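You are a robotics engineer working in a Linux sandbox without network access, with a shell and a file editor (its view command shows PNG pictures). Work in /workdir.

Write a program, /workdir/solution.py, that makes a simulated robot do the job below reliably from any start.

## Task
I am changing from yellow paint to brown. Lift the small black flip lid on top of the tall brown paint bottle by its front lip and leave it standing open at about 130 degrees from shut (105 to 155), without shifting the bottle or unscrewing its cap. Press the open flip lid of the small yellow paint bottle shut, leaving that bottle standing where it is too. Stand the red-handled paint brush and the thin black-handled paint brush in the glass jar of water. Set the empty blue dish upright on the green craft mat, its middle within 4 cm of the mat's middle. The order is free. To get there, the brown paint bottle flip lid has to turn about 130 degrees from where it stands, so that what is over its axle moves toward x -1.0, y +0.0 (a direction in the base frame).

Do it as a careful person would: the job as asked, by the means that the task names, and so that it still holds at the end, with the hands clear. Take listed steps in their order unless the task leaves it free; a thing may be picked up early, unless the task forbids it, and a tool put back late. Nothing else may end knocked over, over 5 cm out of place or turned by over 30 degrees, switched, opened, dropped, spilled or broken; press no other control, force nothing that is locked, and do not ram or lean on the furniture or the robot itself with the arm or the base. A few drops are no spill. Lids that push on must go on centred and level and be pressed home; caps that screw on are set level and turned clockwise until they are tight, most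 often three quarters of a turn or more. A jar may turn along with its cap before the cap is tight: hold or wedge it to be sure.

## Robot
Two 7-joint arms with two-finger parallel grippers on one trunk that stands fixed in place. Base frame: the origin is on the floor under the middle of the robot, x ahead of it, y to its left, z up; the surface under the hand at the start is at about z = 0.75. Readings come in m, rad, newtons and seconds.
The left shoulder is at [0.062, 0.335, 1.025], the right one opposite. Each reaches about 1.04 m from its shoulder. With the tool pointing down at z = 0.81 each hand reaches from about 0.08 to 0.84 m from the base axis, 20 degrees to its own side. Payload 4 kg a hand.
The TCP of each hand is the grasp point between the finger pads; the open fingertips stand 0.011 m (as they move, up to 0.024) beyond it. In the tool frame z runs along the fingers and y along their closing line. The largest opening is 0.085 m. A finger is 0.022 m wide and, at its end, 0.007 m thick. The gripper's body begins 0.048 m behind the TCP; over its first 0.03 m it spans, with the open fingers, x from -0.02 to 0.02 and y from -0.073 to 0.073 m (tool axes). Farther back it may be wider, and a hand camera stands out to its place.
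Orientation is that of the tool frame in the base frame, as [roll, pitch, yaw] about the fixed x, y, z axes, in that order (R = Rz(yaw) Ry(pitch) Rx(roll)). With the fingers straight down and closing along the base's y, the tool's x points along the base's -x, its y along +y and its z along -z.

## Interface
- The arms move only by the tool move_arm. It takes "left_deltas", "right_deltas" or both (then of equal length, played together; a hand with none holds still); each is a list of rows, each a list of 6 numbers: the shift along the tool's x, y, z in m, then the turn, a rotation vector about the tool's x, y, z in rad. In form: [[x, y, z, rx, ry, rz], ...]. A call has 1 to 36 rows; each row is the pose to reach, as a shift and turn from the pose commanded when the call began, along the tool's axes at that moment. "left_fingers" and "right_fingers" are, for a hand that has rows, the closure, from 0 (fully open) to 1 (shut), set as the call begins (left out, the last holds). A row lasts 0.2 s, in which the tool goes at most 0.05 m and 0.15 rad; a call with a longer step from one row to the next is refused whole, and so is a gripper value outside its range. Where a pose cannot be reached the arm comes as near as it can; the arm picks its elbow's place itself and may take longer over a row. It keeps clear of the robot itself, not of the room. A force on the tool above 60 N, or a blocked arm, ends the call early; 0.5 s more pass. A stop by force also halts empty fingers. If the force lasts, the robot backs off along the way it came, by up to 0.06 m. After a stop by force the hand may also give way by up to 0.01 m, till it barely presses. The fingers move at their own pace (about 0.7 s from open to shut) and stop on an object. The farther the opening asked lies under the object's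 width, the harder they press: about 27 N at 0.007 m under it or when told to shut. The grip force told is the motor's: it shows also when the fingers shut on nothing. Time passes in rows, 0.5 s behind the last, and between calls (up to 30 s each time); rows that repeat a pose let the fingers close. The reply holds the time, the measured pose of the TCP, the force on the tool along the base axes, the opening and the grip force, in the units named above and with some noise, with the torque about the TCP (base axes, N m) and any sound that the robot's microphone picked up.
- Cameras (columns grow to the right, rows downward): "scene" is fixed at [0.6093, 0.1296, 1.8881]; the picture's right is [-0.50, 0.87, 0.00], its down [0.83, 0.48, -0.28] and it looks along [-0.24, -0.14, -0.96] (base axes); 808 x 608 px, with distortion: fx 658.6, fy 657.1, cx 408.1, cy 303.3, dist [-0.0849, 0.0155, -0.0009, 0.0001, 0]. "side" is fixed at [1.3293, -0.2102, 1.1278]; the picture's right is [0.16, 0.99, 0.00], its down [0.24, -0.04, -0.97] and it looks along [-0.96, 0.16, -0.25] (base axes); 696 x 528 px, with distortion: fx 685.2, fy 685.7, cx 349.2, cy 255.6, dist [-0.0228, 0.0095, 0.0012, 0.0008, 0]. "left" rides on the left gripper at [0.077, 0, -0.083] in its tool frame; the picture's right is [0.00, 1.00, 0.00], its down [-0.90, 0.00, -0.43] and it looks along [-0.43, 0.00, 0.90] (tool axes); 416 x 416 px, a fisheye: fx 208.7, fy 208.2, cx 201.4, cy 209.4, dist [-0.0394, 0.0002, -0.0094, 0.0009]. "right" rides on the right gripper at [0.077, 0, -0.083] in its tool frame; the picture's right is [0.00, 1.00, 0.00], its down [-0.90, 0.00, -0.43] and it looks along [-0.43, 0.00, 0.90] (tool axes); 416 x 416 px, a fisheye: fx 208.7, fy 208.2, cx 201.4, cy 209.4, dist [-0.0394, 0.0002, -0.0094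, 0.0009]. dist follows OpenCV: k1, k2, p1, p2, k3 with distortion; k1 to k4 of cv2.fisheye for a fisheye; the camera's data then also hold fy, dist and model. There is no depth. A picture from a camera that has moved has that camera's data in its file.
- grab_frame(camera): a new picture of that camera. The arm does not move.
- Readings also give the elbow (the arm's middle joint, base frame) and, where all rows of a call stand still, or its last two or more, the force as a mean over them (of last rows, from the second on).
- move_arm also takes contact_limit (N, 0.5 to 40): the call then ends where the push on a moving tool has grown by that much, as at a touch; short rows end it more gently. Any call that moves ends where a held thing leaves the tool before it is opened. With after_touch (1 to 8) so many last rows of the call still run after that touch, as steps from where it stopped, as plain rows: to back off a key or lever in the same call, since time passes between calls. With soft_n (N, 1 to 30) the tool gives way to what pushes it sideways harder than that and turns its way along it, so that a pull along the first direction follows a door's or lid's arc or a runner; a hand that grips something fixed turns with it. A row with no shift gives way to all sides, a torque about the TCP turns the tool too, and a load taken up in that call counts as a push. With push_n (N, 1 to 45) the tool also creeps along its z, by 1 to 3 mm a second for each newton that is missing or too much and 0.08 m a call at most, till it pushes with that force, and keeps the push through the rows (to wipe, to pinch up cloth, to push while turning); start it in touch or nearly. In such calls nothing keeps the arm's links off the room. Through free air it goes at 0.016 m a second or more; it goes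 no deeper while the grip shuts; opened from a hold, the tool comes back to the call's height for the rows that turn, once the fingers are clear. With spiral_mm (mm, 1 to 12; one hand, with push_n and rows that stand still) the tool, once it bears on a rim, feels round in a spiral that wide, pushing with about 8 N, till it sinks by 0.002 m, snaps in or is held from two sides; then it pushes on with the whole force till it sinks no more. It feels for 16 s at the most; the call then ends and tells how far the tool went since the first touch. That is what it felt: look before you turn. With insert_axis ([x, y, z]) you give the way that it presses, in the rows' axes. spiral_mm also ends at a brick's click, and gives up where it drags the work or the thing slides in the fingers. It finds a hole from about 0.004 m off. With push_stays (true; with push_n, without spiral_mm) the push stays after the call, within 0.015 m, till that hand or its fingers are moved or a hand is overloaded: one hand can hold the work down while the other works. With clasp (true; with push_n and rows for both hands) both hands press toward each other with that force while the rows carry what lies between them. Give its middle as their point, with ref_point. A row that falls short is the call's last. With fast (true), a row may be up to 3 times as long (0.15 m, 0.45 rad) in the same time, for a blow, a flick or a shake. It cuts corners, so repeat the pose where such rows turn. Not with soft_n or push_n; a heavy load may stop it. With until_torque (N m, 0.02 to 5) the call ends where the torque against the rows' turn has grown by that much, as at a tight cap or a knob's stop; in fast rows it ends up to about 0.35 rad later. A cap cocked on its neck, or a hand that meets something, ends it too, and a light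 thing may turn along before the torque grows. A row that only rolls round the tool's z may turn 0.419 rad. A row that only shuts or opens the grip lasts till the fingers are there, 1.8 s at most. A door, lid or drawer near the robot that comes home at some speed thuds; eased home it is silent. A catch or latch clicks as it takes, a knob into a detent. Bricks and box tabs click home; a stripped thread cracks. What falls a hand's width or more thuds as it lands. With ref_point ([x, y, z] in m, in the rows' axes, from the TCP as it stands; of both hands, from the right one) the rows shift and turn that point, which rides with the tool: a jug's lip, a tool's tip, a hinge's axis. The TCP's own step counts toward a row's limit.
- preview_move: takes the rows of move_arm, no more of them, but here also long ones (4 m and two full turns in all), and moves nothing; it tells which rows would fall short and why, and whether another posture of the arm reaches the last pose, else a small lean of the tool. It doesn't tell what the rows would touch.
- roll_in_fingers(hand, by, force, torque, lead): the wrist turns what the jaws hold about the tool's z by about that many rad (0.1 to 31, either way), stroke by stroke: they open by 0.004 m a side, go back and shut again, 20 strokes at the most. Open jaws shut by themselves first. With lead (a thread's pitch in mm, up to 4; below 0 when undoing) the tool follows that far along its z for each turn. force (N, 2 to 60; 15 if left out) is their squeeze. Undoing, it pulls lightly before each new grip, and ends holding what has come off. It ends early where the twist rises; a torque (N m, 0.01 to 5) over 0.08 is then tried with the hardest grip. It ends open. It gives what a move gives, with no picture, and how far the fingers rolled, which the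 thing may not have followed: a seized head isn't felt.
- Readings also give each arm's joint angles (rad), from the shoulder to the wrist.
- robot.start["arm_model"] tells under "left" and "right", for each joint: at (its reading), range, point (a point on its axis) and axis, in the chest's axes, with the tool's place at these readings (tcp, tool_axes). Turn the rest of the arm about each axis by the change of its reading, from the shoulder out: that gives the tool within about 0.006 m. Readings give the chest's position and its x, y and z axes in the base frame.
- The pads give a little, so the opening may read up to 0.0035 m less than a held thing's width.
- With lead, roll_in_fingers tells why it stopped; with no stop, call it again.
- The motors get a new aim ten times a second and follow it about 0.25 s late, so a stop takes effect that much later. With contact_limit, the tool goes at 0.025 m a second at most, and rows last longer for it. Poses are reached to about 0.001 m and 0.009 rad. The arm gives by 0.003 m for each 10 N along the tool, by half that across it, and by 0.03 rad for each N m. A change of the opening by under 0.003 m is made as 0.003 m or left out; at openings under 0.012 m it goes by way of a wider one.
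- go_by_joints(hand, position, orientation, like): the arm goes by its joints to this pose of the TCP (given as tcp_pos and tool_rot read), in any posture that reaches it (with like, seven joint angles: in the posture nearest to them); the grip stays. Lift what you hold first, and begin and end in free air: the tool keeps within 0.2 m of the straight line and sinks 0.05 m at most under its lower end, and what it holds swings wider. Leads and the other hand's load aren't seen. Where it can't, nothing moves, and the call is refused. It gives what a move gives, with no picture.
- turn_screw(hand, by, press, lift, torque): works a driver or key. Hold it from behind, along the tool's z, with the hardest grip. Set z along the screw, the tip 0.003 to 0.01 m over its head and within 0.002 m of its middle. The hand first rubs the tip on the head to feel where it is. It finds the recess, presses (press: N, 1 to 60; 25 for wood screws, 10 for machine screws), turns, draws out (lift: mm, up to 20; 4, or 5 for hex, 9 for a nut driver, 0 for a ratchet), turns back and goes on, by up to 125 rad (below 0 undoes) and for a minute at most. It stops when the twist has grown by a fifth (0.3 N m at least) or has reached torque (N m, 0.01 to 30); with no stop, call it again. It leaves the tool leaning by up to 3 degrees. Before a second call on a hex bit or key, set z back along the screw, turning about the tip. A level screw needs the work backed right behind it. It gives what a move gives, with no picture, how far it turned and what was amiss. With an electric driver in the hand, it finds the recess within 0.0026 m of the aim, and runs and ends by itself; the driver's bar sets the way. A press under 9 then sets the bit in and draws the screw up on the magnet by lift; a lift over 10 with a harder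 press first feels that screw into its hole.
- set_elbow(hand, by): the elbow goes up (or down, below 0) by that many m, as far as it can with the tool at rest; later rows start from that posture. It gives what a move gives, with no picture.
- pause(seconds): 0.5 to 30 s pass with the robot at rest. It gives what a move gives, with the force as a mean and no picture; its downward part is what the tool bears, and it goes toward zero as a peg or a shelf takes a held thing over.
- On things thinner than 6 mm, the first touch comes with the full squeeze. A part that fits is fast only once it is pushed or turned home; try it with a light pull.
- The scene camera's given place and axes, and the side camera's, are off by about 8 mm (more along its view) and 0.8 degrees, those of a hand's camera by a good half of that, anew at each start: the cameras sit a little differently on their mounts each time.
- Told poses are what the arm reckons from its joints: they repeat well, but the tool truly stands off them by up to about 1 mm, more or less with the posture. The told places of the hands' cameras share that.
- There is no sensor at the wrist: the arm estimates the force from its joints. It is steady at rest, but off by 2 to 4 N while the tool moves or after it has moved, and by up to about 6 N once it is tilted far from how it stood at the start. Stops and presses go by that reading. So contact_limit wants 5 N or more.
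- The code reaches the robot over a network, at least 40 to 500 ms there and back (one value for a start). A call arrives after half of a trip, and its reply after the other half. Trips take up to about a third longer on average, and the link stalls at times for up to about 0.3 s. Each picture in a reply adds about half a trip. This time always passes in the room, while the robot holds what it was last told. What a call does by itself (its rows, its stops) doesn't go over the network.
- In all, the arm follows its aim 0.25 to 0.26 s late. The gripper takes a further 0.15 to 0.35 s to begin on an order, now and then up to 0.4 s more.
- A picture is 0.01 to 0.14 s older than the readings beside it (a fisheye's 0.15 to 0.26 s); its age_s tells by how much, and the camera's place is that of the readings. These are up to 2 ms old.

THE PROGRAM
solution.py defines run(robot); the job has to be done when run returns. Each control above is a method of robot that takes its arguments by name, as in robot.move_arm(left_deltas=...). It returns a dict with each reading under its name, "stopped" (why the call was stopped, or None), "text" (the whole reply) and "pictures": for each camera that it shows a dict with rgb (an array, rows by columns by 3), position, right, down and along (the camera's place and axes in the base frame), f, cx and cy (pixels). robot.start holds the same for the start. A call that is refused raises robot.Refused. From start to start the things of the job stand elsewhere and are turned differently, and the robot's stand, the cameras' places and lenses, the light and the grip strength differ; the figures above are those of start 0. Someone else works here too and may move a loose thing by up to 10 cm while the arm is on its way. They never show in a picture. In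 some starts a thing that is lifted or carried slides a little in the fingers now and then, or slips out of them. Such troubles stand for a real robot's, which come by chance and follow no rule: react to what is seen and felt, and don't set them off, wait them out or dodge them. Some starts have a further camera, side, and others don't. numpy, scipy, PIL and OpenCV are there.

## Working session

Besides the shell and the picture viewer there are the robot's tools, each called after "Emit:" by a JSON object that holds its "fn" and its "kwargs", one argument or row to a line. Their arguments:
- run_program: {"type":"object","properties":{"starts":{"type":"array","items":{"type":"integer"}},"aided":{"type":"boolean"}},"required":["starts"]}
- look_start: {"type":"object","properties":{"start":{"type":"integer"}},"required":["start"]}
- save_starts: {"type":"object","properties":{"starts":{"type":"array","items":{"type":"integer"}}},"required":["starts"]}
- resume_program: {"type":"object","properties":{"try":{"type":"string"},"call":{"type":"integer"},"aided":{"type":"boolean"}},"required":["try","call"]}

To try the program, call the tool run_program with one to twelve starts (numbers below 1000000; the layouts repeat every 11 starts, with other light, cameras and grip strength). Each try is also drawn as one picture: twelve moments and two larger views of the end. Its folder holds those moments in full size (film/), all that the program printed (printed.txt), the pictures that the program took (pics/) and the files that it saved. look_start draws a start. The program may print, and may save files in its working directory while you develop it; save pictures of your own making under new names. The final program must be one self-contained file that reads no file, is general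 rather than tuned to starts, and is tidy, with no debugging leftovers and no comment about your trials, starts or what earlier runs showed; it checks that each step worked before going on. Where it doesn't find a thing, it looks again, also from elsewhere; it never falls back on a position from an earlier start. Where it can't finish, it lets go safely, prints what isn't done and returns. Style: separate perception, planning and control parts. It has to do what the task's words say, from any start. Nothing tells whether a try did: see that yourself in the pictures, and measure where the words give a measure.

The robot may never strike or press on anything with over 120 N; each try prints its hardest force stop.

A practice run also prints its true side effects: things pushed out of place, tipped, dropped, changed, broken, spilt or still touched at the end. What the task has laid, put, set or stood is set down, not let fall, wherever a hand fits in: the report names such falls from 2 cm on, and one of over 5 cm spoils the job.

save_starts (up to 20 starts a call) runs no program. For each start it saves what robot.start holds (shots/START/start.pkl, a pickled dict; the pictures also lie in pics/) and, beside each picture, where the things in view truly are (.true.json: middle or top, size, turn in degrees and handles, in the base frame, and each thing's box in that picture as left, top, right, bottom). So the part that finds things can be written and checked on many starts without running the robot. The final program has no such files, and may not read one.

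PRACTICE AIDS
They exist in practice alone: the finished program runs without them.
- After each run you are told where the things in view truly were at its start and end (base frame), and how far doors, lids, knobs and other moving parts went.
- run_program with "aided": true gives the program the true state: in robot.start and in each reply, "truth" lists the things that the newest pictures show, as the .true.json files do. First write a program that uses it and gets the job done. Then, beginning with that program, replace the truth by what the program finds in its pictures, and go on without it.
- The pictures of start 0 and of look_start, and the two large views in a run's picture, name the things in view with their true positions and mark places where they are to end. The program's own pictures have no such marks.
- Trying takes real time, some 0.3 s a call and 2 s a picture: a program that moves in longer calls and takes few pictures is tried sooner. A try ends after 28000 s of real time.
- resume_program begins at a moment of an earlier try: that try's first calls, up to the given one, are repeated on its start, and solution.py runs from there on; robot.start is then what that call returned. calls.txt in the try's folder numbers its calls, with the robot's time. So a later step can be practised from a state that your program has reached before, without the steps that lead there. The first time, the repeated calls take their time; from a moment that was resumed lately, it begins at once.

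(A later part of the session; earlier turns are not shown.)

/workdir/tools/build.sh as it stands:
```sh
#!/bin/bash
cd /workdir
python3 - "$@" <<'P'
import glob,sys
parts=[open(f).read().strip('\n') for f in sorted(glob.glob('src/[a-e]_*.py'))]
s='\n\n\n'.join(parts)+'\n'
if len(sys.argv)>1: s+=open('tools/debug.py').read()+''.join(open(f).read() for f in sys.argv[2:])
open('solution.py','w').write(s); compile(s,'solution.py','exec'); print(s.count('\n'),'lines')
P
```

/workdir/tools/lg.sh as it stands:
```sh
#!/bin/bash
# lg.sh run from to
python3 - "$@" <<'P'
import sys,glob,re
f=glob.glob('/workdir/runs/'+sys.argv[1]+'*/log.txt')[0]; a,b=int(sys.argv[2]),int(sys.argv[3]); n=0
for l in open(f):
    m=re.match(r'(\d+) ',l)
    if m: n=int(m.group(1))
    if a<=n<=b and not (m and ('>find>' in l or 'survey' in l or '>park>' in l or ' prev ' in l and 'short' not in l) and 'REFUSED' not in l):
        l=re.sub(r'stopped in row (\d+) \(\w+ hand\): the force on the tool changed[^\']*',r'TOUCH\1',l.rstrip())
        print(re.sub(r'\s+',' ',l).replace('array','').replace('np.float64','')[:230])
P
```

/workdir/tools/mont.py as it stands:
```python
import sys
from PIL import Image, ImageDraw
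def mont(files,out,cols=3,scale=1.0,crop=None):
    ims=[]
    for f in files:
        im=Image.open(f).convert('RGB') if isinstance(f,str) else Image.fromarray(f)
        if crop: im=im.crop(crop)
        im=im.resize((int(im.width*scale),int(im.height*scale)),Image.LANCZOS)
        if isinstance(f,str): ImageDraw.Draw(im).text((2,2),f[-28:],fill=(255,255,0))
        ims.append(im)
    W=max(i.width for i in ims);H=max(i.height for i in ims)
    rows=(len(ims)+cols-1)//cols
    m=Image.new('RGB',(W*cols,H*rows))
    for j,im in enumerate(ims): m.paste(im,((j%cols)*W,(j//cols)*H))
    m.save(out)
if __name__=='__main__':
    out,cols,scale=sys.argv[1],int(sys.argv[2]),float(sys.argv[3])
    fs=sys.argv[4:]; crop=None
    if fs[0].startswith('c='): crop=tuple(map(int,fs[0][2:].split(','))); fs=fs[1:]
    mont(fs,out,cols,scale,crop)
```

Emit:
{"fn": "resume_program", "kwargs": {
  "try": "022_start118",
  "call": 89,
  "aided": true
}}

```text
start 118: the program ran to its end; ended at 400 s after 120 calls; force stops 0; side effects: none; picture: runs/023_start118/film.png
truly, at the start (base frame, m): brown paint bottle flip lid middle [0.587, 0.051, 0.9], turned to -0.0 degrees (shut 0.0, open 165.0); flat paint brush middle [0.614, -0.325, 0.754], turned -180.0 degrees; brush water jar middle [0.475, -0.385, 0.797], turned 90.0 degrees; round paint brush middle [0.729, -0.325, 0.754], turned -179.0 degrees; blue mixing dish middle [0.555, -0.295, 0.764], turned 90.0 degrees; green craft mat middle [0.453, 0.251, 0.751], turned 145.0 degrees; yellow paint bottle flip lid middle [0.453, -0.253, 0.855], turned to 100.0 degrees (shut 0.0, open 165.0); white paint bottle flip lid middle [0.441, -0.295, 0.846], turned to -0.0 degrees (shut 0.0, open 165.0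); white paint bottle cap middle [0.44, -0.295, 0.835], turned 75.0 degrees; yellow paint bottle cap middle [0.47, -0.25, 0.835], turned 100.0 degrees; brown paint bottle cap middle [0.587, 0.051, 0.889], turned 90.0 degrees; white paint bottle middle [0.44, -0.295, 0.794], turned 75.0 degrees; yellow paint bottle middle [0.47, -0.25, 0.794], turned 100.0 degrees; glue gun plug middle [0.362, -0.402, 0.789], turned 90.0 degrees; loaded glue stick middle [0.287, -0.039, 0.881], slid to 0.0 (shut 0.0, open 0.055); brown paint bottle middle [0.587, 0.051, 0.821], turned 90.0 degrees
truly, at the end (base frame, m): brown paint bottle flip lid middle [0.587, 0.051, 0.9], turned to -0.0 degrees (shut 0.0, open 165.0); flat paint brush middle [0.614, -0.325, 0.754], turned -180.0 degrees; brush water jar middle [0.475, -0.385, 0.797], turned 90.0 degrees; round paint brush middle [0.729, -0.325, 0.754], turned -179.0 degrees; blue mixing dish middle [0.454, 0.25, 0.766], turned 82.0 degrees; green craft mat middle [0.453, 0.251, 0.751], turned 145.0 degrees; yellow paint bottle flip lid middle [0.453, -0.253, 0.855], turned to 100.0 degrees (shut 0.0, open 165.0); heat tool plug middle [0.362, -0.498, 0.789], turned 90.0 degrees; glue gun plug middle [0.362, -0.402, 0.789], turned 90.0 degrees; heat tool switch middle [0.535, -0.589, 0.803], slid to 0.0 (shut 0.0, open 0.006); craft heat tool middle [0.539, -0.561, 0.776], turned 82.0 degrees; white paint bottle flip lid middle [0.441, -0.295, 0.846], turned to -0.0 degrees (shut 0.0, open 165.0); white paint bottle cap middle [0.44, -0.295, 0.835], turned 75.0 degrees
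truly, parts that move: brown paint bottle flip lid turns from 0 (shut) to 165 (open) degrees: -0 at the start, -0 to -0 on the way, -0 at the end; yellow paint bottle flip lid turns from 0 (shut) to 165 (open) degrees: 100 at the start, 100 to 100 on the way, 100 at the end; white paint bottle flip lid turns from 0 (shut) to 165 (open) degrees: -0 at the start, -0 to -0 on the way, -0 at the end; loaded glue stick slides from 0 (shut) to 55 (open) mm: 0 at the start, 0 to 0 on the way, 0 at the end; decoupage glue bottle flip lid turns from 0 (shut) to 165 (open) degrees: -0 at the start, -0 to -0 on the way, -0 at the end; heat tool switch slides from 0 (shut) to 6 (open) mm: 0 at the start, 0 to 0 on the way, 0 at the end; glue gun trigger turns from 0 (shut) to 20 (open) degrees: -0 at the start, -0 to -0 on the way, -0 at the end
[120] The job is done.
[120] real 256 cpu 40
```

```bash
cd /workdir; tools/lg.sh 023_start118 1 130
```

```text
 # find mat {'foot': ([0.454 , 0.249 , 0.7505])} (0s)
 # find dish {'foot': ([ 0.5408, -0.1732, 0.773 ])} (1s)
 # plan left cost 0.019 z0 [ 0.3 -0.4 -0.87] end [0.471 0.227 0.845] z [-0.24 0.32 -0.92] (0s)
81 t344 l go_b move_dish>begin>travel>swing [ 0.4968 -0.1155 1.0034] F[-0.2 -1.2 0.5] w0.0853
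83 t346 l move move_dish>begin>travel>move [ 0.4979 -0.1156 0.8759] F[ 0.5 -2.1 0.4] w0.0853
84 t349 l move move_dish>move [ 0.5182 -0.1435 0.8163] F[ 1.5 -2. -1.1] w0.0853
87 t353 l move move_dish>move [ 0.5273 -0.155 0.79 ] F[-0.2 -2.5 -0.7] w0.0853
 TRUE blue ~ish [0.534, -0.164, 0.781] 50
 HELD blue [ 5. 0. 14.] tilt 50
 HELD yello [41. -1. 54.] tilt 0
88 t354 l move move_dish>take>grip [ 0.5273 -0.1548 0.7902] F[-0.6 -2.5 -0.3] w0.0715
 TRUE blue ~ish [0.455, 0.251, 0.79] 5
 HELD blue [ 4. -0. 14.] tilt 5
89 t360 l move move_dish>carry>move [0.4558 0.2494 0.8046] F[ 0.5 -2. -0.2] w0.0712
 TRUE blue ~ish [0.454, 0.25, 0.767] 1
 HELD blue [ 5. -0. 14.] tilt 1
90 t363 l move move_dish>feel [0.4546 0.2491 0.7818] F[ 0. -2.4 -0.9] w0.0712 ["TOUCH14's line, as far along as t"]
 TRUE blue ~ish [0.454, 0.25, 0.766] 0
91 t365 l move move_dish>release>grip [0.4546 0.2492 0.7818] F[ 0.1 -2.2 -0.2] w0.0848
92 t366 l move withdraw>withdraw>move [0.4665 0.2329 0.8283] F[ 3.3 -1.4 -0.4] w0.0848
93 t368 l move withdraw>withdraw>rise>move [0.4672 0.2327 1.0039] F[ 1.4 -1.4 -1.3] w0.0848
 # find mat {'foot': ([0.454 , 0.249 , 0.7505])} (0s)
 # find dish {'foot': ([0.4547, 0.2496, 0.7505])} (1s)
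 # find mat {'foot': ([0.454 , 0.249 , 0.7505])} (0s)
 # find dish {'foot': ([0.4547, 0.2496, 0.7505])} (0s)
119 t396 l move park>travel>rise>move [0.4981 0.2711 1.0022] F[ 0.2 -1.9 0. ] w0.0848
120 t400 l go_b park>travel>swing [0.2497 0.62 1.081 ] F[ 1. -3.1 0.5] w0.0848
!!! The job is done.
!!! real 256 cpu 40
```

View /workdir/runs/023_start118/film.png

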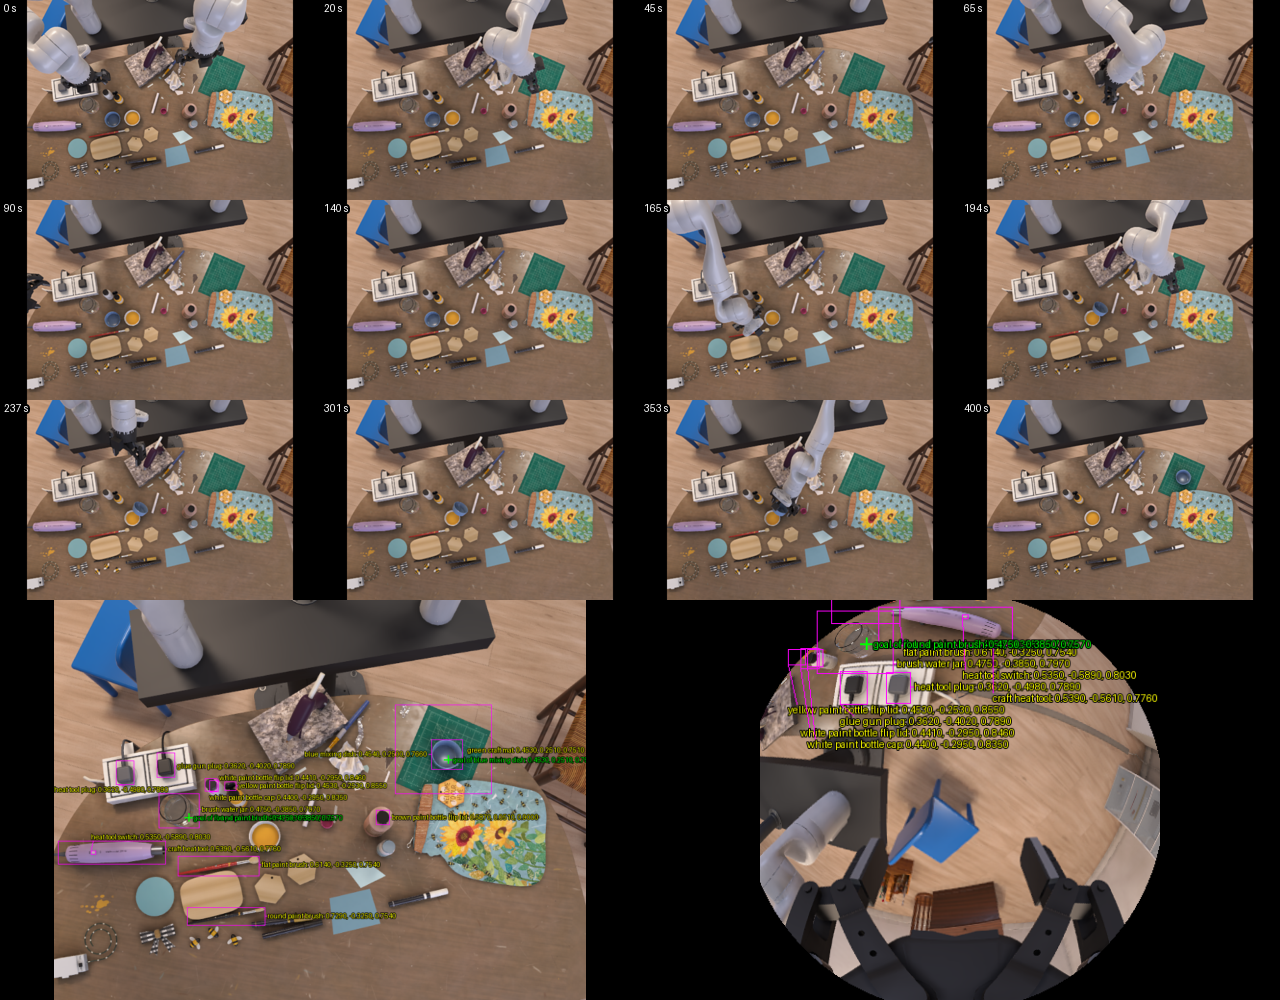

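```bash
cd /workdir; tools/build.sh debug
```

```text
1867 lines
```

Emit:
{"fn": "run_program", "kwargs": {
  "starts": [119,120,121,122,123,124],
  "aided": false
}}

```text
start 119: the program ran to its end; ended at 1009 s after 464 calls; force stops 0; side effects: none; picture: runs/024_start119/film.png
truly, at the start (base frame, m): brown paint bottle flip lid middle [0.587, 0.151, 0.9], turned to -0.0 degrees (shut 0.0, open 165.0); flat paint brush middle [0.614, -0.225, 0.754], turned -180.0 degrees; brush water jar middle [0.475, -0.285, 0.797], turned 90.0 degrees; round paint brush middle [0.729, -0.225, 0.754], turned -179.0 degrees; blue mixing dish middle [0.555, -0.195, 0.764], turned 90.0 degrees; green craft mat middle [0.453, 0.351, 0.751], turned 145.0 degrees; yellow paint bottle flip lid middle [0.453, -0.153, 0.855], turned to 100.0 degrees (shut 0.0, open 165.0); white paint bottle flip lid middle [0.441, -0.195, 0.846], turned to -0.0 degrees (shut 0.0, open 165.0); white paint bottle cap middle [0.44, -0.195, 0.835], turned 75.0 degrees; yellow paint bottle cap middle [0.47, -0.15, 0.835], turned 100.0 degrees; brown paint bottle cap middle [0.587, 0.151, 0.889], turned 90.0 degrees; loaded glue stick middle [0.287, 0.061, 0.881], slid to 0.0 (shut 0.0, open 0.055); glue gun plug middle [0.362, -0.302, 0.789], turned 90.0 degrees; white paint bottle middle [0.44, -0.195, 0.794], turned 75.0 degrees; yellow paint bottle middle [0.47, -0.15, 0.794], turned 100.0 degrees; heat tool plug middle [0.362, -0.398, 0.789], turned 90.0 degrees
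truly, at the end (base frame, m): brown paint bottle flip lid middle [0.563, 0.15, 0.906], turned to 126.8 degrees (shut 0.0, open 165.0); flat paint brush middle [0.486, -0.298, 0.836], turned -141.0 degrees; brush water jar middle [0.475, -0.285, 0.797], turned 90.0 degrees; round paint brush middle [0.495, -0.293, 0.837], turned -96.0 degrees; blue mixing dish middle [0.453, 0.351, 0.766], turned 84.0 degrees; green craft mat middle [0.453, 0.351, 0.751], turned 145.0 degrees; yellow paint bottle flip lid middle [0.47, -0.15, 0.846], turned to -0.0 degrees (shut 0.0, open 165.0); heat tool plug middle [0.362, -0.398, 0.789], turned 90.0 degrees; heat tool switch middle [0.535, -0.489, 0.803], slid to 0.0 (shut 0.0, open 0.006); glue gun plug middle [0.362, -0.302, 0.789], turned 90.0 degrees; craft heat tool middle [0.539, -0.461, 0.776], turned 82.0 degrees
truly, parts that move: brown paint bottle flip lid turns from 0 (shut) to 165 (open) degrees: -0 at the start, -0 to 126.8 on the way, 126.8 at the end; yellow paint bottle flip lid turns from 0 (shut) to 165 (open) degrees: 100 at the start, -0 to 100 on the way, -0 at the end; white paint bottle flip lid turns from 0 (shut) to 165 (open) degrees: -0 at the start, -0 to -0 on the way, -0 at the end; loaded glue stick slides from 0 (shut) to 55 (open) mm: 0 at the start, 0 to 0 on the way, 0 at the end; decoupage glue bottle flip lid turns from 0 (shut) to 165 (open) degrees: -0 at the start, -0 to -0 on the way, -0 at the end; glue gun trigger turns from 0 (shut) to 20 (open) degrees: -0 at the start, -0 to -0 on the way, -0 at the end; glue gun switch slides from 0 (shut) to 5 (open) mm: -0 at the start, -0 to -0 on the way, -0 at the end; heat tool switch slides from 0 (shut) to 6 (open) mm: 0 at the start, 0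 to 0 on the way, 0 at the end
[350] Trying to stand the black brush in the jar: the way is out of reach
[464] The job is done.
[464] real 1140 cpu 174

start 120: the program ran to its end; ended at 854 s after 476 calls; force stops 0; side effects: none; picture: runs/024_start120/film.png
truly, at the start (base frame, m): brown paint bottle flip lid middle [0.537, 0.101, 0.9], turned to -0.0 degrees (shut 0.0, open 165.0); flat paint brush middle [0.564, -0.275, 0.754], turned -180.0 degrees; brush water jar middle [0.425, -0.335, 0.797], turned 90.0 degrees; round paint brush middle [0.679, -0.275, 0.754], turned -179.0 degrees; blue mixing dish middle [0.505, -0.245, 0.764], turned 90.0 degrees; green craft mat middle [0.403, 0.301, 0.751], turned 145.0 degrees; yellow paint bottle flip lid middle [0.403, -0.203, 0.855], turned to 100.0 degrees (shut 0.0, open 165.0); white paint bottle flip lid middle [0.391, -0.245, 0.846], turned to -0.0 degrees (shut 0.0, open 165.0); white paint bottle cap middle [0.39, -0.245, 0.835], turned 75.0 degrees; yellow paint bottle cap middle [0.42, -0.2, 0.835], turned 100.0 degrees; brown paint bottle cap middle [0.537, 0.101, 0.889], turned 90.0 degrees; white paint bottle middle [0.39, -0.245, 0.794], turned 75.0 degrees; yellow paint bottle middle [0.42, -0.2, 0.794], turned 100.0 degrees; glue gun plug middle [0.312, -0.352, 0.789], turned 90.0 degrees; heat tool plug middle [0.312, -0.448, 0.789], turned 90.0 degrees; yellow paint dish middle [0.515, -0.155, 0.764], turned 90.0 degrees
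truly, at the end (base frame, m): brown paint bottle flip lid middle [0.512, 0.101, 0.906], turned to 125.6 degrees (shut 0.0, open 165.0); flat paint brush middle [0.41, -0.347, 0.837], turned 162.0 degrees; brush water jar middle [0.425, -0.335, 0.797], turned 89.0 degrees; round paint brush middle [0.425, -0.354, 0.834], turned 149.0 degrees; blue mixing dish middle [0.404, 0.301, 0.766], turned 90.0 degrees; green craft mat middle [0.403, 0.301, 0.751], turned 145.0 degrees; yellow paint bottle flip lid middle [0.421, -0.2, 0.846], turned to -0.0 degrees (shut 0.0, open 165.0); heat tool plug middle [0.312, -0.448, 0.789], turned 90.0 degrees; heat tool switch middle [0.485, -0.539, 0.803], slid to 0.0 (shut 0.0, open 0.006); glue gun plug middle [0.312, -0.352, 0.789], turned 90.0 degrees; craft heat tool middle [0.489, -0.511, 0.776], turned 82.0 degrees
truly, parts that move: brown paint bottle flip lid turns from 0 (shut) to 165 (open) degrees: -0 at the start, -0 to 125.6 on the way, 125.6 at the end; yellow paint bottle flip lid turns from 0 (shut) to 165 (open) degrees: 100 at the start, -0 to 100 on the way, -0 at the end; white paint bottle flip lid turns from 0 (shut) to 165 (open) degrees: -0 at the start, -0 to -0 on the way, -0 at the end; decoupage glue bottle flip lid turns from 0 (shut) to 165 (open) degrees: -0 at the start, -0 to -0 on the way, -0 at the end; loaded glue stick slides from 0 (shut) to 55 (open) mm: 0 at the start, 0 to 0 on the way, 0 at the end; heat tool switch slides from 0 (shut) to 6 (open) mm: 0 at the start, 0 to 0 on the way, 0 at the end; glue gun trigger turns from 0 (shut) to 20 (open) degrees: -0 at the start, -0 to -0 on the way, -0 at the end; glue gun switch slides from 0 (shut) to 5 (open) mm: -0 at the start, -0 to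 -0 on the way, -0 at the end
[476] The job is done.
[476] real 1029 cpu 139

start 121: the program ran to its end; ended at 948 s after 478 calls; force stops 0; side effects: none; picture: runs/024_start121/film.png
truly, at the start (base frame, m): brown paint bottle flip lid middle [0.537, 0.101, 0.9], turned to -0.0 degrees (shut 0.0, open 165.0); flat paint brush middle [0.564, -0.275, 0.754], turned -180.0 degrees; brush water jar middle [0.41, -0.329, 0.797], turned 6.0 degrees; round paint brush middle [0.679, -0.275, 0.754], turned -179.0 degrees; blue mixing dish middle [0.505, -0.245, 0.764], turned 90.0 degrees; green craft mat middle [0.403, 0.301, 0.751], turned 145.0 degrees; yellow paint bottle flip lid middle [0.403, -0.203, 0.855], turned to 100.0 degrees (shut 0.0, open 165.0); white paint bottle flip lid middle [0.391, -0.245, 0.846], turned to -0.0 degrees (shut 0.0, open 165.0); white paint bottle cap middle [0.39, -0.245, 0.835], turned 75.0 degrees; yellow paint bottle cap middle [0.42, -0.2, 0.835], turned 100.0 degrees; brown paint bottle cap middle [0.537, 0.101, 0.889], turned 90.0 degrees; white paint bottle middle [0.39, -0.245, 0.794], turned 75.0 degrees; yellow paint bottle middle [0.42, -0.2, 0.794], turned 100.0 degrees; glue gun plug middle [0.312, -0.352, 0.789], turned 90.0 degrees; heat tool plug middle [0.312, -0.448, 0.789], turned 90.0 degrees; decoupage glue bottle flip lid middle [0.596, 0.11, 0.842], turned to -0.0 degrees (shut 0.0, open 165.0)
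truly, at the end (base frame, m): brown paint bottle flip lid middle [0.512, 0.104, 0.905], turned to 132.2 degrees (shut 0.0, open 165.0); flat paint brush middle [0.408, -0.347, 0.837], turned 152.0 degrees; brush water jar middle [0.41, -0.329, 0.797], turned 6.0 degrees; round paint brush middle [0.397, -0.346, 0.837], turned 66.0 degrees; blue mixing dish middle [0.403, 0.3, 0.766], turned 90.0 degrees; green craft mat middle [0.403, 0.301, 0.751], turned 145.0 degrees; yellow paint bottle flip lid middle [0.419, -0.2, 0.846], turned to -0.0 degrees (shut 0.0, open 165.0); heat tool plug middle [0.312, -0.448, 0.789], turned 90.0 degrees; heat tool switch middle [0.485, -0.539, 0.803], slid to 0.0 (shut 0.0, open 0.006); glue gun plug middle [0.312, -0.352, 0.789], turned 90.0 degrees; craft heat tool middle [0.489, -0.511, 0.776], turned 82.0 degrees
truly, parts that move: brown paint bottle flip lid turns from 0 (shut) to 165 (open) degrees: -0 at the start, -0 to 132.2 on the way, 132.2 at the end; yellow paint bottle flip lid turns from 0 (shut) to 165 (open) degrees: 100 at the start, -0 to 100 on the way, -0 at the end; white paint bottle flip lid turns from 0 (shut) to 165 (open) degrees: -0 at the start, -0 to -0 on the way, -0 at the end; decoupage glue bottle flip lid turns from 0 (shut) to 165 (open) degrees: -0 at the start, -0 to -0 on the way, -0 at the end; loaded glue stick slides from 0 (shut) to 55 (open) mm: 0 at the start, 0 to 0 on the way, 0 at the end; glue gun trigger turns from 0 (shut) to 20 (open) degrees: -0 at the start, -0 to -0 on the way, -0 at the end; heat tool switch slides from 0 (shut) to 6 (open) mm: 0 at the start, 0 to 0 on the way, 0 at the end
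[361] Trying to stand the black brush in the jar: what the hand held has slipped out
[478] The job is done.
[478] real 1196 cpu 235

start 122: the program ran to its end; ended at 911 s after 476 calls; force stops 0; side effects: none; picture: runs/024_start122/film.png
truly, at the start (base frame, m): brown paint bottle flip lid middle [0.538, 0.05, 0.9], turned to -0.0 degrees (shut 0.0, open 165.0); flat paint brush middle [0.564, -0.325, 0.754], turned -180.0 degrees; brush water jar middle [0.415, -0.373, 0.797], turned -82.0 degrees; round paint brush middle [0.679, -0.325, 0.754], turned -179.0 degrees; blue mixing dish middle [0.505, -0.295, 0.764], turned 90.0 degrees; green craft mat middle [0.404, 0.25, 0.751], turned 145.0 degrees; yellow paint bottle flip lid middle [0.403, -0.253, 0.855], turned to 100.0 degrees (shut 0.0, open 165.0); brown paint bottle cap middle [0.537, 0.05, 0.889], turned 90.0 degrees; decoupage glue bottle flip lid middle [0.596, 0.059, 0.842], turned to -0.0 degrees (shut 0.0, open 165.0); decoupage glue bottle cap middle [0.595, 0.059, 0.832], turned 98.0 degrees; brown paint bottle middle [0.537, 0.05, 0.821], turned 90.0 degrees; white paint bottle flip lid middle [0.39, -0.295, 0.846], turned to -0.0 degrees (shut 0.0, open 165.0); white paint bottle cap middle [0.39, -0.295, 0.835], turned 75.0 degrees; craft heat tool middle [0.488, -0.561, 0.776], turned 82.0 degrees; heat tool plug middle [0.311, -0.498, 0.789], turned 90.0 degrees; yellow paint bottle cap middle [0.42, -0.25, 0.835], turned 100.0 degrees
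truly, at the end (base frame, m): brown paint bottle flip lid middle [0.512, 0.052, 0.906], turned to 127.6 degrees (shut 0.0, open 165.0); flat paint brush middle [0.401, -0.384, 0.837], turned 153.0 degrees; brush water jar middle [0.415, -0.373, 0.797], turned -83.0 degrees; round paint brush middle [0.411, -0.391, 0.833], turned 137.0 degrees; blue mixing dish middle [0.403, 0.249, 0.766], turned 85.0 degrees; green craft mat middle [0.404, 0.25, 0.751], turned 145.0 degrees; yellow paint bottle flip lid middle [0.421, -0.25, 0.846], turned to -0.0 degrees (shut 0.0, open 165.0); heat tool plug middle [0.311, -0.498, 0.789], turned 90.0 degrees; glue gun plug middle [0.311, -0.402, 0.789], turned 90.0 degrees; heat tool switch middle [0.484, -0.59, 0.803], slid to 0.0 (shut 0.0, open 0.006); craft heat tool middle [0.488, -0.561, 0.776], turned 82.0 degrees; white paint bottle flip lid middle [0.39, -0.295, 0.846], turned to -0.0 degrees (shut 0.0, open 165.0); white paint bottle cap middle [0.39, -0.295, 0.835], turned 75.0 degrees
truly, parts that move: brown paint bottle flip lid turns from 0 (shut) to 165 (open) degrees: -0 at the start, -0 to 127.6 on the way, 127.6 at the end; yellow paint bottle flip lid turns from 0 (shut) to 165 (open) degrees: 100 at the start, -0 to 100 on the way, -0 at the end; decoupage glue bottle flip lid turns from 0 (shut) to 165 (open) degrees: -0 at the start, -0 to -0 on the way, -0 at the end; white paint bottle flip lid turns from 0 (shut) to 165 (open) degrees: -0 at the start, -0 to -0 on the way, -0 at the end; loaded glue stick slides from 0 (shut) to 55 (open) mm: 0 at the start, 0 to 0 on the way, 0 at the end; glue gun trigger turns from 0 (shut) to 20 (open) degrees: -0 at the start, -0 to -0 on the way, -0 at the end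; heat tool switch slides from 0 (shut) to 6 (open) mm: 0 at the start, 0 to 0 on the way, 0 at the end; fairy light switch slides from 0 (shut) to 6 (open) mm: 0 at the start, 0 to 0 on the way, 0 at the end
[360] Trying to stand the black brush in the jar: what the hand held has slipped out
[476] The job is done.
[476] real 1071 cpu 177

start 123: the program ran to its end; ended at 794 s after 437 calls; force stops 0; side effects: none; picture: runs/024_start123/film.png
truly, at the start (base frame, m): brown paint bottle flip lid middle [0.587, 0.101, 0.9], turned to -0.0 degrees (shut 0.0, open 165.0); flat paint brush middle [0.614, -0.275, 0.754], turned -180.0 degrees; brush water jar middle [0.461, -0.338, 0.797], turned 0.0 degrees; round paint brush middle [0.729, -0.275, 0.754], turned -179.0 degrees; blue mixing dish middle [0.555, -0.245, 0.764], turned 90.0 degrees; green craft mat middle [0.453, 0.301, 0.751], turned 145.0 degrees; yellow paint bottle flip lid middle [0.453, -0.203, 0.855], turned to 100.0 degrees (shut 0.0, open 165.0); white paint bottle flip lid middle [0.441, -0.245, 0.846], turned to -0.0 degrees (shut 0.0, open 165.0); white paint bottle cap middle [0.44, -0.245, 0.835], turned 75.0 degrees; yellow paint bottle cap middle [0.47, -0.2, 0.835], turned 100.0 degrees; loaded glue stick middle [0.287, 0.011, 0.881], slid to 0.0 (shut 0.0, open 0.055); white paint bottle middle [0.44, -0.245, 0.794], turned 75.0 degrees; glue gun plug middle [0.362, -0.352, 0.789], turned 90.0 degrees; yellow paint bottle middle [0.47, -0.2, 0.794], turned 100.0 degrees; brown paint bottle cap middle [0.587, 0.101, 0.889], turned 90.0 degrees; hot glue gun middle [0.304, -0.006, 0.827], turned 90.0 degrees
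truly, at the end (base frame, m): brown paint bottle flip lid middle [0.563, 0.1, 0.907], turned to 124.9 degrees (shut 0.0, open 165.0); flat paint brush middle [0.467, -0.355, 0.837], turned -145.0 degrees; brush water jar middle [0.461, -0.338, 0.797], turned 0.0 degrees; round paint brush middle [0.477, -0.353, 0.839], turned 160.0 degrees; blue mixing dish middle [0.454, 0.299, 0.766], turned 91.0 degrees; green craft mat middle [0.453, 0.301, 0.751], turned 145.0 degrees; yellow paint bottle flip lid middle [0.47, -0.2, 0.846], turned to -0.0 degrees (shut 0.0, open 165.0); heat tool plug middle [0.362, -0.448, 0.789], turned 90.0 degrees; heat tool switch middle [0.535, -0.539, 0.803], slid to 0.0 (shut 0.0, open 0.006); glue gun plug middle [0.362, -0.352, 0.789], turned 90.0 degrees; craft heat tool middle [0.539, -0.511, 0.776], turned 82.0 degrees
truly, parts that move: brown paint bottle flip lid turns from 0 (shut) to 165 (open) degrees: -0 at the start, -0 to 124.9 on the way, 124.9 at the end; yellow paint bottle flip lid turns from 0 (shut) to 165 (open) degrees: 100 at the start, -0 to 100 on the way, -0 at the end; white paint bottle flip lid turns from 0 (shut) to 165 (open) degrees: -0 at the start, -0 to -0 on the way, -0 at the end; loaded glue stick slides from 0 (shut) to 55 (open) mm: 0 at the start, 0 to 0 on the way, 0 at the end; glue gun trigger turns from 0 (shut) to 20 (open) degrees: -0 at the start, -0 to -0 on the way, -0 at the end; heat tool switch slides from 0 (shut) to 6 (open) mm: 0 at the start, 0 to 0 on the way, 0 at the end; glue gun switch slides from 0 (shut) to 5 (open) mm: -0 at the start, -0 to -0 on the way, -0 at the end; decoupage glue bottle flip lid turns from 0 (shut) to 165 (open) degrees: -0 at the start, -0 to -0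 on the way, -0 at the end
[437] The job is done.
[437] real 961 cpu 146

start 124: the program ran to its end; ended at 1470 s after 779 calls; force stops 0; side effects: none; picture: runs/024_start124/film.png
truly, at the start (base frame, m): brown paint bottle flip lid middle [0.637, 0.101, 0.9], turned to -0.0 degrees (shut 0.0, open 165.0); flat paint brush middle [0.664, -0.275, 0.754], turned -180.0 degrees; brush water jar middle [0.546, -0.336, 0.797], turned -179.0 degrees; round paint brush middle [0.779, -0.275, 0.754], turned -179.0 degrees; blue mixing dish middle [0.605, -0.245, 0.764], turned 90.0 degrees; green craft mat middle [0.503, 0.301, 0.751], turned 145.0 degrees; yellow paint bottle flip lid middle [0.503, -0.203, 0.855], turned to 100.0 degrees (shut 0.0, open 165.0); brown paint bottle cap middle [0.637, 0.101, 0.889], turned 90.0 degrees; white paint bottle flip lid middle [0.491, -0.245, 0.846], turned to -0.0 degrees (shut 0.0, open 165.0); white paint bottle cap middle [0.49, -0.245, 0.835], turned 75.0 degrees; yellow paint bottle cap middle [0.52, -0.2, 0.835], turned 100.0 degrees; brown paint bottle middle [0.637, 0.101, 0.821], turned 90.0 degrees; decoupage glue bottle flip lid middle [0.696, 0.11, 0.842], turned to -0.0 degrees (shut 0.0, open 165.0); white paint bottle middle [0.49, -0.245, 0.794], turned 75.0 degrees; loaded glue stick middle [0.337, 0.011, 0.881], slid to 0.0 (shut 0.0, open 0.055); yellow paint bottle middle [0.52, -0.2, 0.794], turned 100.0 degrees
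truly, at the end (base frame, m): brown paint bottle flip lid middle [0.612, 0.1, 0.905], turned to 131.7 degrees (shut 0.0, open 165.0); flat paint brush middle [0.551, -0.354, 0.837], turned 166.0 degrees; brush water jar middle [0.546, -0.336, 0.797], turned -179.0 degrees; round paint brush middle [0.546, -0.348, 0.84], turned -153.0 degrees; blue mixing dish middle [0.502, 0.3, 0.766], turned 45.0 degrees; green craft mat middle [0.503, 0.301, 0.751], turned 145.0 degrees; yellow paint bottle flip lid middle [0.52, -0.2, 0.846], turned to -0.0 degrees (shut 0.0, open 165.0); heat tool plug middle [0.412, -0.448, 0.789], turned 90.0 degrees; glue gun plug middle [0.412, -0.352, 0.789], turned 90.0 degrees; heat tool switch middle [0.585, -0.539, 0.803], slid to 0.0 (shut 0.0, open 0.006)
truly, parts that move: brown paint bottle flip lid turns from 0 (shut) to 165 (open) degrees: -0 at the start, -0 to 131.7 on the way, 131.7 at the end; yellow paint bottle flip lid turns from 0 (shut) to 165 (open) degrees: 100 at the start, -0 to 100 on the way, -0 at the end; white paint bottle flip lid turns from 0 (shut) to 165 (open) degrees: -0 at the start, -0 to -0 on the way, -0 at the end; decoupage glue bottle flip lid turns from 0 (shut) to 165 (open) degrees: -0 at the start, -0 to -0 on the way, -0 at the end; loaded glue stick slides from 0 (shut) to 55 (open) mm: 0 at the start, 0 to 0 on the way, 0 at the end; glue gun trigger turns from 0 (shut) to 20 (open) degrees: -0 at the start, -0 to -0 on the way, -0 at the end; glue gun switch slides from 0 (shut) to 5 (open) mm: -0 at the start, -0 to -0 on the way, -0 at the end; heat tool switch slides from 0 (shut) to 6 (open) mm: 0 at the start, 0 to 0 on the way, 0 at the end
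[140] Trying to set the dish on the mat: the dish has moved
[352] Trying to stand the black brush in the jar: a finger came down on something
[587] Trying to stand the black brush in the jar: the black brush isn't found
[777] Trying to stand the black brush in the jar: the black brush isn't found
[779] Not done: stand the black brush in the jar
[779] real 1465 cpu 275
```

```bash
cd /workdir; tools/lg.sh 024_start124 300 600 | cut -c1-200
```

```text
300 t527 r go_b stand_brush>take_brush>begin>travel>swing [ 0.663 -0.3361 1.0004] F[0.5 1.3 1.3] w0.0852
302 t529 r move stand_brush>take_brush>begin>travel>move [ 0.6628 -0.3344 0.8556] F[-0.1 0.3 2.9] w0.0852
 # best_pinch 0.156 open 0.0147 off -0.0019 slack 0.0045 (0s)
305 t532 r move stand_brush>take_brush>grip [ 0.6622 -0.3348 0.8553] F[-0.7 -0.9 2.3] w0.0144
306 t534 r move stand_brush>take_brush>move [ 0.664 -0.3351 0.8 ] F[-0.7 -2.3 0.1] w0.0144
307 t538 r move stand_brush>take_brush>feel [ 0.6641 -0.3355 0.7749] F[-2.2 -0.1 1.6] w0.0144 ["TOUCH15's line, as far along as "]
308 t539 r move stand_brush>take_brush>take>grip [ 0.6641 -0.3355 0.7749] F[-1.9 0.1 1.2] w0.0064
309 t542 r move stand_brush>carry>move [ 0.544 -0.4134 0.9562] F[1. 0.1 0.3] w0.0064
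312 t547 r move stand_brush>carry>move [ 0.5546 -0.3762 1.028 ] F[ 0.7 -1.8 1.7] w0.0064
313 t549 r move stand_brush>move [ 0.5525 -0.3748 0.9974] F[ 1.2 -1. 2.4] w0.0064
314 t555 r move stand_brush>feel [ 0.5536 -0.3607 0.9069] F[ 1.3 -0.8 1.2] w0.0064 ["TOUCH24's line, as far along as "]
315 t556 r move stand_brush>release>grip [ 0.5538 -0.3596 0.9066] F[ 2.2 -1. 0.3] w0.0248
316 t557 r move withdraw>withdraw>move [ 0.5536 -0.3132 0.926 ] F[ 0.9 -1.6 -1.1] w0.0248
317 t559 r move withdraw>withdraw>rise>move [ 0.5536 -0.3131 1.05 ] F[ 0.5 -1.1 -0.9] w0.0248
 # find jar {'foot': ([ 0.5455, -0.336 , 0.7504])} (0s)
 # is_standing red brush True {'tip': ([ 0.5548, -0.3075, 0.7574]), 'axis': ([-0.0675, -0.4877, 0.8704])} (1s)
 # find jar {'foot': ([ 0.5455, -0.336 , 0.7504])} (0s)
 # is_standing black brush False {'tip': ([ 0.7773, -0.1846, 0.7544]), 'axis': ([ 0.0087, -1. , 0. ])} (1s)
 # find black brush {'tip': ([ 0.7766, -0.1847, 0.7544]), 'axis': ([ 0.0107, -0.9999, 0. ])} (2s)
 # best_pinch 0.124 open 0.0130 off 0.0027 slack -0.0055 (0s)
 # best_pinch 0.036 open 0.0195 off 0.0000 slack 0.0120 (0s)
 # plan right cost 0.020 z0 [ 0.07 0. -1. ] end [ 0.534 -0.118 0.785] z [ 0. 0. -1.] (8s)
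344 t602 r move stand_brush>lay_clear>take_brush>begin>travel>rise>move [ 0.7221 -0.302 1.0013] F[0.4 0. 1.2] w0.0852
345 t611 r go_b stand_brush>lay_clear>take_brush>begin>travel>swing [ 0.7302 -0.2281 1.0054] F[-1.1 0.7 0.2] w0.0852
347 t613 r move stand_brush>lay_clear>take_brush>begin>travel>move [ 0.7698 -0.2205 0.8531] F[-0.3 -1.4 1.3] w0.0852
 # best_pinch 0.036 open 0.0195 off 0.0000 slack 0.0120 (0s)
350 t616 r move stand_brush>lay_clear>take_brush>grip [ 0.7699 -0.2201 0.8538] F[ 1.4 -0.3 0.9] w0.0192
351 t618 r move stand_brush>lay_clear>take_brush>move [ 0.7738 -0.219 0.7994] F[-0.3 0.9 -0.8] w0.0192
352 t621 r move stand_brush>lay_clear>take_brush>feel [ 0.7753 -0.2194 0.7782] F[-1.8 -0.5 -0.7] w0.0192 ["TOUCH13's line, as far along as "]
!!! Trying to stand the black brush in the jar: a finger came down on something
353 t622 r move withdraw>withdraw>move [ 0.7722 -0.2191 0.8276] F[ 0.2 -0.1 0.2] w0.0192
354 t625 r move withdraw>withdraw>rise>move [ 0.7323 -0.2249 1.0041] F[-1.6 -0.7 2.9] w0.0192
 # find jar {'foot': ([ 0.5455, -0.336 , 0.7504])} (1s)
 # is_standing black brush False {'tip': ([ 0.7766, -0.1847, 0.7544]), 'axis': ([ 0.0107, -0.9999, 0. ])} (1s)
 # find black brush {'tip': ([ 0.7767, -0.1849, 0.7544]), 'axis': ([ 0.0087, -1. , 0. ])} (2s)
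 # best_pinch 0.124 open 0.0130 off 0.0027 slack -0.0055 (0s)
 # best_pinch 0.036 open 0.0195 off 0.0000 slack 0.0120 (0s)
 # plan right cost 0.020 z0 [ 0.07 0. -1. ] end [ 0.451 -0.174 0.785] z [ 0. 0. -1.] (8s)
381 t677 r move stand_brush>lay_clear>take_brush>begin>travel>rise>move [ 0.7215 -0.303 1.0017] F[-1. -0.5 1.5] w0.0852
382 t686 r go_b stand_brush>lay_clear>take_brush>begin>travel>swing [ 0.7304 -0.2269 1.0052] F[ 0.2 -0.1 0.8] w0.0852
384 t689 r move stand_brush>lay_clear>take_brush>begin>travel>move [ 0.7701 -0.2207 0.8532] F[0.2 0.2 0.3] w0.0852
 # best_pinch 0.036 open 0.0195 off 0.0000 slack 0.0120 (0s)
387 t693 r move stand_brush>lay_clear>take_brush>grip [ 0.7701 -0.2207 0.8533] F[0.2 0.2 0.2] w0.02
388 t695 r move stand_brush>lay_clear>take_brush>move [ 0.7734 -0.2198 0.8003] F[-1. 0.2 1. ] w0.02
389 t699 r move stand_brush>lay_clear>take_brush>feel [ 0.7756 -0.2197 0.7755] F[0.8 1. 2.7] w0.0204 ["TOUCH16's line, as far along as "]
390 t701 r move stand_brush>lay_clear>take_brush>take>grip [ 0.7749 -0.2193 0.7754] F[0.4 1. 1.1] w0.0064
391 t706 r move stand_brush>lay_clear>carry>move [ 0.5125 -0.1122 0.907 ] F[ 0. -0.3 1.7] w0.0064
392 t708 r move stand_brush>lay_clear>carry>move [ 0.5136 -0.1109 0.7967] F[-1. 0. 2.1] w0.0064
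393 t711 r move stand_brush>lay_clear>feel [ 0.5134 -0.1114 0.7744] F[-3.1 -1.2 2.2] w0.0064 ["TOUCH15's line, as far along as "]
394 t713 r move stand_brush>lay_clear>release>grip [ 0.5134 -0.1113 0.7745] F[-3.1 -0.6 1.9] w0.016
395 t714 r move withdraw>withdraw>move [ 0.513 -0.1117 0.8238] F[-0.9 -2.1 -1.5] w0.016
396 t716 r move withdraw>withdraw>rise>move [ 0.5122 -0.1115 1.0015] F[-0.2 0.5 -0.4] w0.016
 # find jar {'foot': ([ 0.5455, -0.336 , 0.7504])} (1s)
 # is_standing black brush False {'tip': ([ 0.5387, -0.0855, 0.7531]), 'axis': ([-0.697, -0.717, 0.006])} (1s)
 # find black brush {'tip': ([ 0.5371, -0.0871, 0.7544]), 'axis': ([-0.6949, -0.7191, 0. ])} (2s)
 # best_pinch 0.124 open 0.0175 off 0.0000 slack 0.0120 (0s)
 # plan right cost 0.009 z0 [ 0. 0. -1.] end [ 0.495 -0.298 0.898] z [ 0.69 -0.67 -0.26] (20s)
423 t780 r move stand_brush>take_brush>begin>travel>rise>move [ 0.5197 -0.1722 1.0021] F[0. 0.4 0.7] w0.0848
424 t782 r go_b stand_brush>take_brush>begin>travel>swing [ 0.4512 -0.1764 1.0017] F[ 1.2 -0.4 -0.6] w0.0848
426 t783 r move stand_brush>take_brush>begin>travel>move [ 0.4505 -0.1771 0.8541] F[-0.1 0.4 1.3] w0.0848
 # best_pinch 0.124 open 0.0175 off 0.0000 slack 0.0120 (0s)
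429 t787 r move stand_brush>take_brush>grip [ 0.4505 -0.1774 0.8545] F[-0.5 0.5 1.1] w0.0176
430 t788 r move stand_brush>take_brush>move [ 0.4507 -0.1765 0.7995] F[-0.8 -0.5 2.9] w0.0176
431 t792 r move stand_brush>take_brush>feel [ 0.452 -0.1769 0.7747] F[-1.4 -1. 1.4] w0.0176 ["TOUCH16's line, as far along as "]
432 t794 r move stand_brush>take_brush>take>grip [ 0.4509 -0.1766 0.7745] F[-0.8 -1.2 0.6] w0.0064
433 t799 r move stand_brush>carry>move [ 0.601 -0.3899 0.9562] F[1. 1.1 0.6] w0.0064
436 t804 r move stand_brush>carry>move [ 0.5496 -0.3498 1.001 ] F[ 1. -2.6 1.4] w0.0064
437 t806 r move stand_brush>move [ 0.5482 -0.3509 0.9687] F[1.6 0.3 2.6] w0.0064
438 t812 r move stand_brush>feel [ 0.5375 -0.3395 0.8793] F[ 1.3 -1.4 3.6] w0.0064 ["TOUCH24's line, as far along as "]
439 t813 r move stand_brush>release>grip [ 0.5375 -0.3396 0.8793] F[ 1.1 -1.3 3.3] w0.0248
440 t814 r move withdraw>withdraw>move [ 0.5024 -0.3054 0.8919] F[ 1.1 -1.3 0.9] w0.0248
441 t816 r move withdraw>withdraw>rise>move [ 0.5022 -0.3061 1.0664] F[ 0.2 -3.5 0.6] w0.0248
 # find jar {'foot': ([ 0.5455, -0.336 , 0.7504])} (1s)
 # is_standing black brush False {'tip': ([ 0.5371, -0.0871, 0.7544]), 'axis': ([-0.6949, -0.7191, 0. ])} (1s)
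!!! Trying to stand the black brush in the jar: the black brush isn't found
 # find yellow bottle {'foot': ([ 0.52 , -0.201 , 0.7504]), 'front': 0.0, 'swing': 0.0} (0s)
 # lid_swing yellow bottle 0 front 11 [ 0.5192 -0.2007 0.7509] (2s)
```

```bash
cd /workdir; cat tools/dv.py; tools/lg.sh 024_start119 335 400 | cut -c1-200
```

```text
import pickle,glob,sys,time,os
os.chdir('/workdir')
for f in sorted(glob.glob('/workdir/src/[a-e]_*.py')): exec(compile(open(f).read(),f,'exec'))
sys.path.insert(0,'/workdir/tools')
from mont import mont
from PIL import Image
np.set_printoptions(precision=4,suppress=True,linewidth=170)
def u8(a): return np.clip(a,0,255).astype(np.uint8)
def load(run):
    d=pickle.load(open(glob.glob(f'/workdir/runs/{run}*')[0]+'/data.pkl','rb')); L={h:Lens() for h in SIDE}; V=[]
    for s in d['shots']:
        s['rgb']=cv2.imdecode(s['rgb'],1)
        v=View(s,L[s['hand']],s['T'][:3,3]); v.hand=s['hand']; v.tag=s['tag']; v.T=s['T']; v.truth=s['truth']; v.n=s['n']; v.things=s.get('things'); v.width=s['width']
        if s.get('things'): v.gain=s['gain']; L[s['hand']].mount=s['mount']
        V.append(v)
    return V
def scene(run,fresh=False):
    V=load(run); f=f'/tmp/sc2_{run}.pkl'; S=[v for v in V if not v.things]
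    if fresh or not os.path.exists(f):
        for v in V: v.lens.mount=np.eye(4)
        sc=Scene(S,0.75); pickle.dump((sc,[(v.lens.mount,v.nudge,v.gain) for v in S]),open(f,'wb'))
    sc,st=pickle.load(open(f,'rb'))
    for v,(m,n,g) in zip(S,st): v.lens.mount,v.nudge,v.gain=m,n,g
    return sc,V
def kin():
    st=pickle.load(open('/workdir/shots/0/start.pkl','rb')); return {h:Kinematics(st,h) for h in SIDE}
def crop(v,p,r,size=200,solids=()):
    m=v.project(np.array(p,float)); s=2*r/norm(np.array(p)-v.eye)*v.focal[0]/size; c=m-s*size/2
    px=(c+s*np.indices((size,size))[::-1].transpose(1,2,0)).astype(np.float32)
    im=np.ascontiguousarray(u8(cv2.remap(v.raw,px,None,cv2.INTER_CUBIC)*v.gain))
    for S in solids: cv2.polylines(im,[cv2.convexHull(np.round((v.project(S)-c)/s).astype(np.int32))],True,(0,255,0),1)
    cv2.putText(im,str(v.n),(2,12),0,0.4,(255,255,0),1)
    return im
def sheet(ims,cols,name='/workdir/view/s.png'):
    ims=list(ims); ims+=[np.zeros_like(ims[0])]*(-len(ims)%cols)
    Image.fromarray(np.vstack([np.hstack(ims[i:i+cols]) for i in range(0,len(ims),cols)])).save(name)
 # find black brush {'tip': ([ 0.374 , -0.1592, 0.7539]), 'axis': ([0.6902, 0.7236, 0. ])} (6s)
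 # best_pinch 0.124 open 0.0175 off 0.0000 slack 0.0120 (0s)
 # plan right cost 0.017 z0 [ 0. 0. -1.] end [ 0.433 -0.241 0.897] z [ 0.5 -0.82 -0.26] (31s)
348 t759 r move stand_brush>take_brush>begin>travel>rise>move [ 0.4733 -0.1134 1.0008] F[-2.3 1.9 -1.2] w0.0848
349 t771 r go_b stand_brush>take_brush>begin>travel>swing [ 0.4593 -0.0689 1.0008] F[-1.7 1.9 -0.8] w0.0848
350 t771 r prev stand_brush>take_brush>begin>travel>reaches [ 0.4593 -0.0689 1.0008] F[-1.7 1.9 -0.8] w0.0848 ['right hand would fall short: row 20, 21, 22, 23, 24, 25, 30, 31, 32, 33, 34, 35 (row 20:
!!! Trying to stand the black brush in the jar: the way is out of reach
 # find jar {'foot': ([ 0.475 , -0.285 , 0.7499])} (1s)
 # is_standing black brush False {'tip': ([ 0.374 , -0.1592, 0.7539]), 'axis': ([0.6902, 0.7236, 0. ])} (1s)
 # find black brush {'tip': ([ 0.3724, -0.1574, 0.7539]), 'axis': ([0.7039, 0.7103, 0. ])} (7s)
 # best_pinch 0.124 open 0.0175 off 0.0000 slack 0.0120 (0s)
 # plan right cost 0.023 z0 [ 0. 0. -1.] end [ 0.472 -0.224 0.897] z [ 0.25 -0.93 -0.26] (28s)
376 t851 r move stand_brush>take_brush>begin>travel>rise>move [ 0.4801 -0.117 1.0001] F[-0.5 0.5 -0.7] w0.0848
377 t854 r go_b stand_brush>take_brush>begin>travel>swing [ 0.4603 -0.069 1.0008] F[-1.2 0.6 -1.2] w0.0848
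379 t856 r move stand_brush>take_brush>begin>travel>move [ 0.4591 -0.069 0.8536] F[-1. 2.4 -1.4] w0.0848
 # best_pinch 0.124 open 0.0133 off -0.0021 slack 0.0035 (0s)
382 t860 r move stand_brush>take_brush>grip [ 0.4586 -0.0692 0.8537] F[-1.4 0.3 -1.7] w0.0128
383 t862 r move stand_brush>take_brush>move [ 0.4613 -0.0705 0.799 ] F[-0.4 -0.4 -0.4] w0.0128
384 t866 r move stand_brush>take_brush>feel [ 0.4605 -0.0707 0.7742] F[-1. 0.3 -1.7] w0.0128 ["TOUCH15's line, as far along as "]
385 t868 r move stand_brush>take_brush>take>grip [ 0.4612 -0.0702 0.7742] F[-0.7 0.5 -1.9] w0.0064
386 t874 r move stand_brush>carry>move [ 0.4559 -0.183 0.9511] F[-0.6 0.7 -1.4] w0.0064
387 t875 r move stand_brush>carry>move [ 0.4543 -0.2106 0.9568] F[-0.8 1.2 -1.8] w0.0064
390 t881 r move stand_brush>carry>move [ 0.4918 -0.2936 1.0005] F[-2.4 -0.3 1.5] w0.0064
391 t883 r move stand_brush>move [ 0.4903 -0.294 0.9693] F[-1.1 -0.4 1.1] w0.0064
392 t889 r move stand_brush>feel [ 0.4878 -0.2813 0.8795] F[-1.6 1.8 0.8] w0.0064 ["TOUCH24's line, as far along as "]
393 t891 r move stand_brush>release>grip [ 0.4878 -0.2813 0.8797] F[-1.5 1.8 0.9] w0.025
394 t892 r move withdraw>withdraw>move [ 0.4748 -0.2338 0.8931] F[-1.8 2.2 1.7] w0.025
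395 t894 r move withdraw>withdraw>rise>move [ 0.4745 -0.2341 1.0219] F[-2.2 0.9 1.6] w0.025
```

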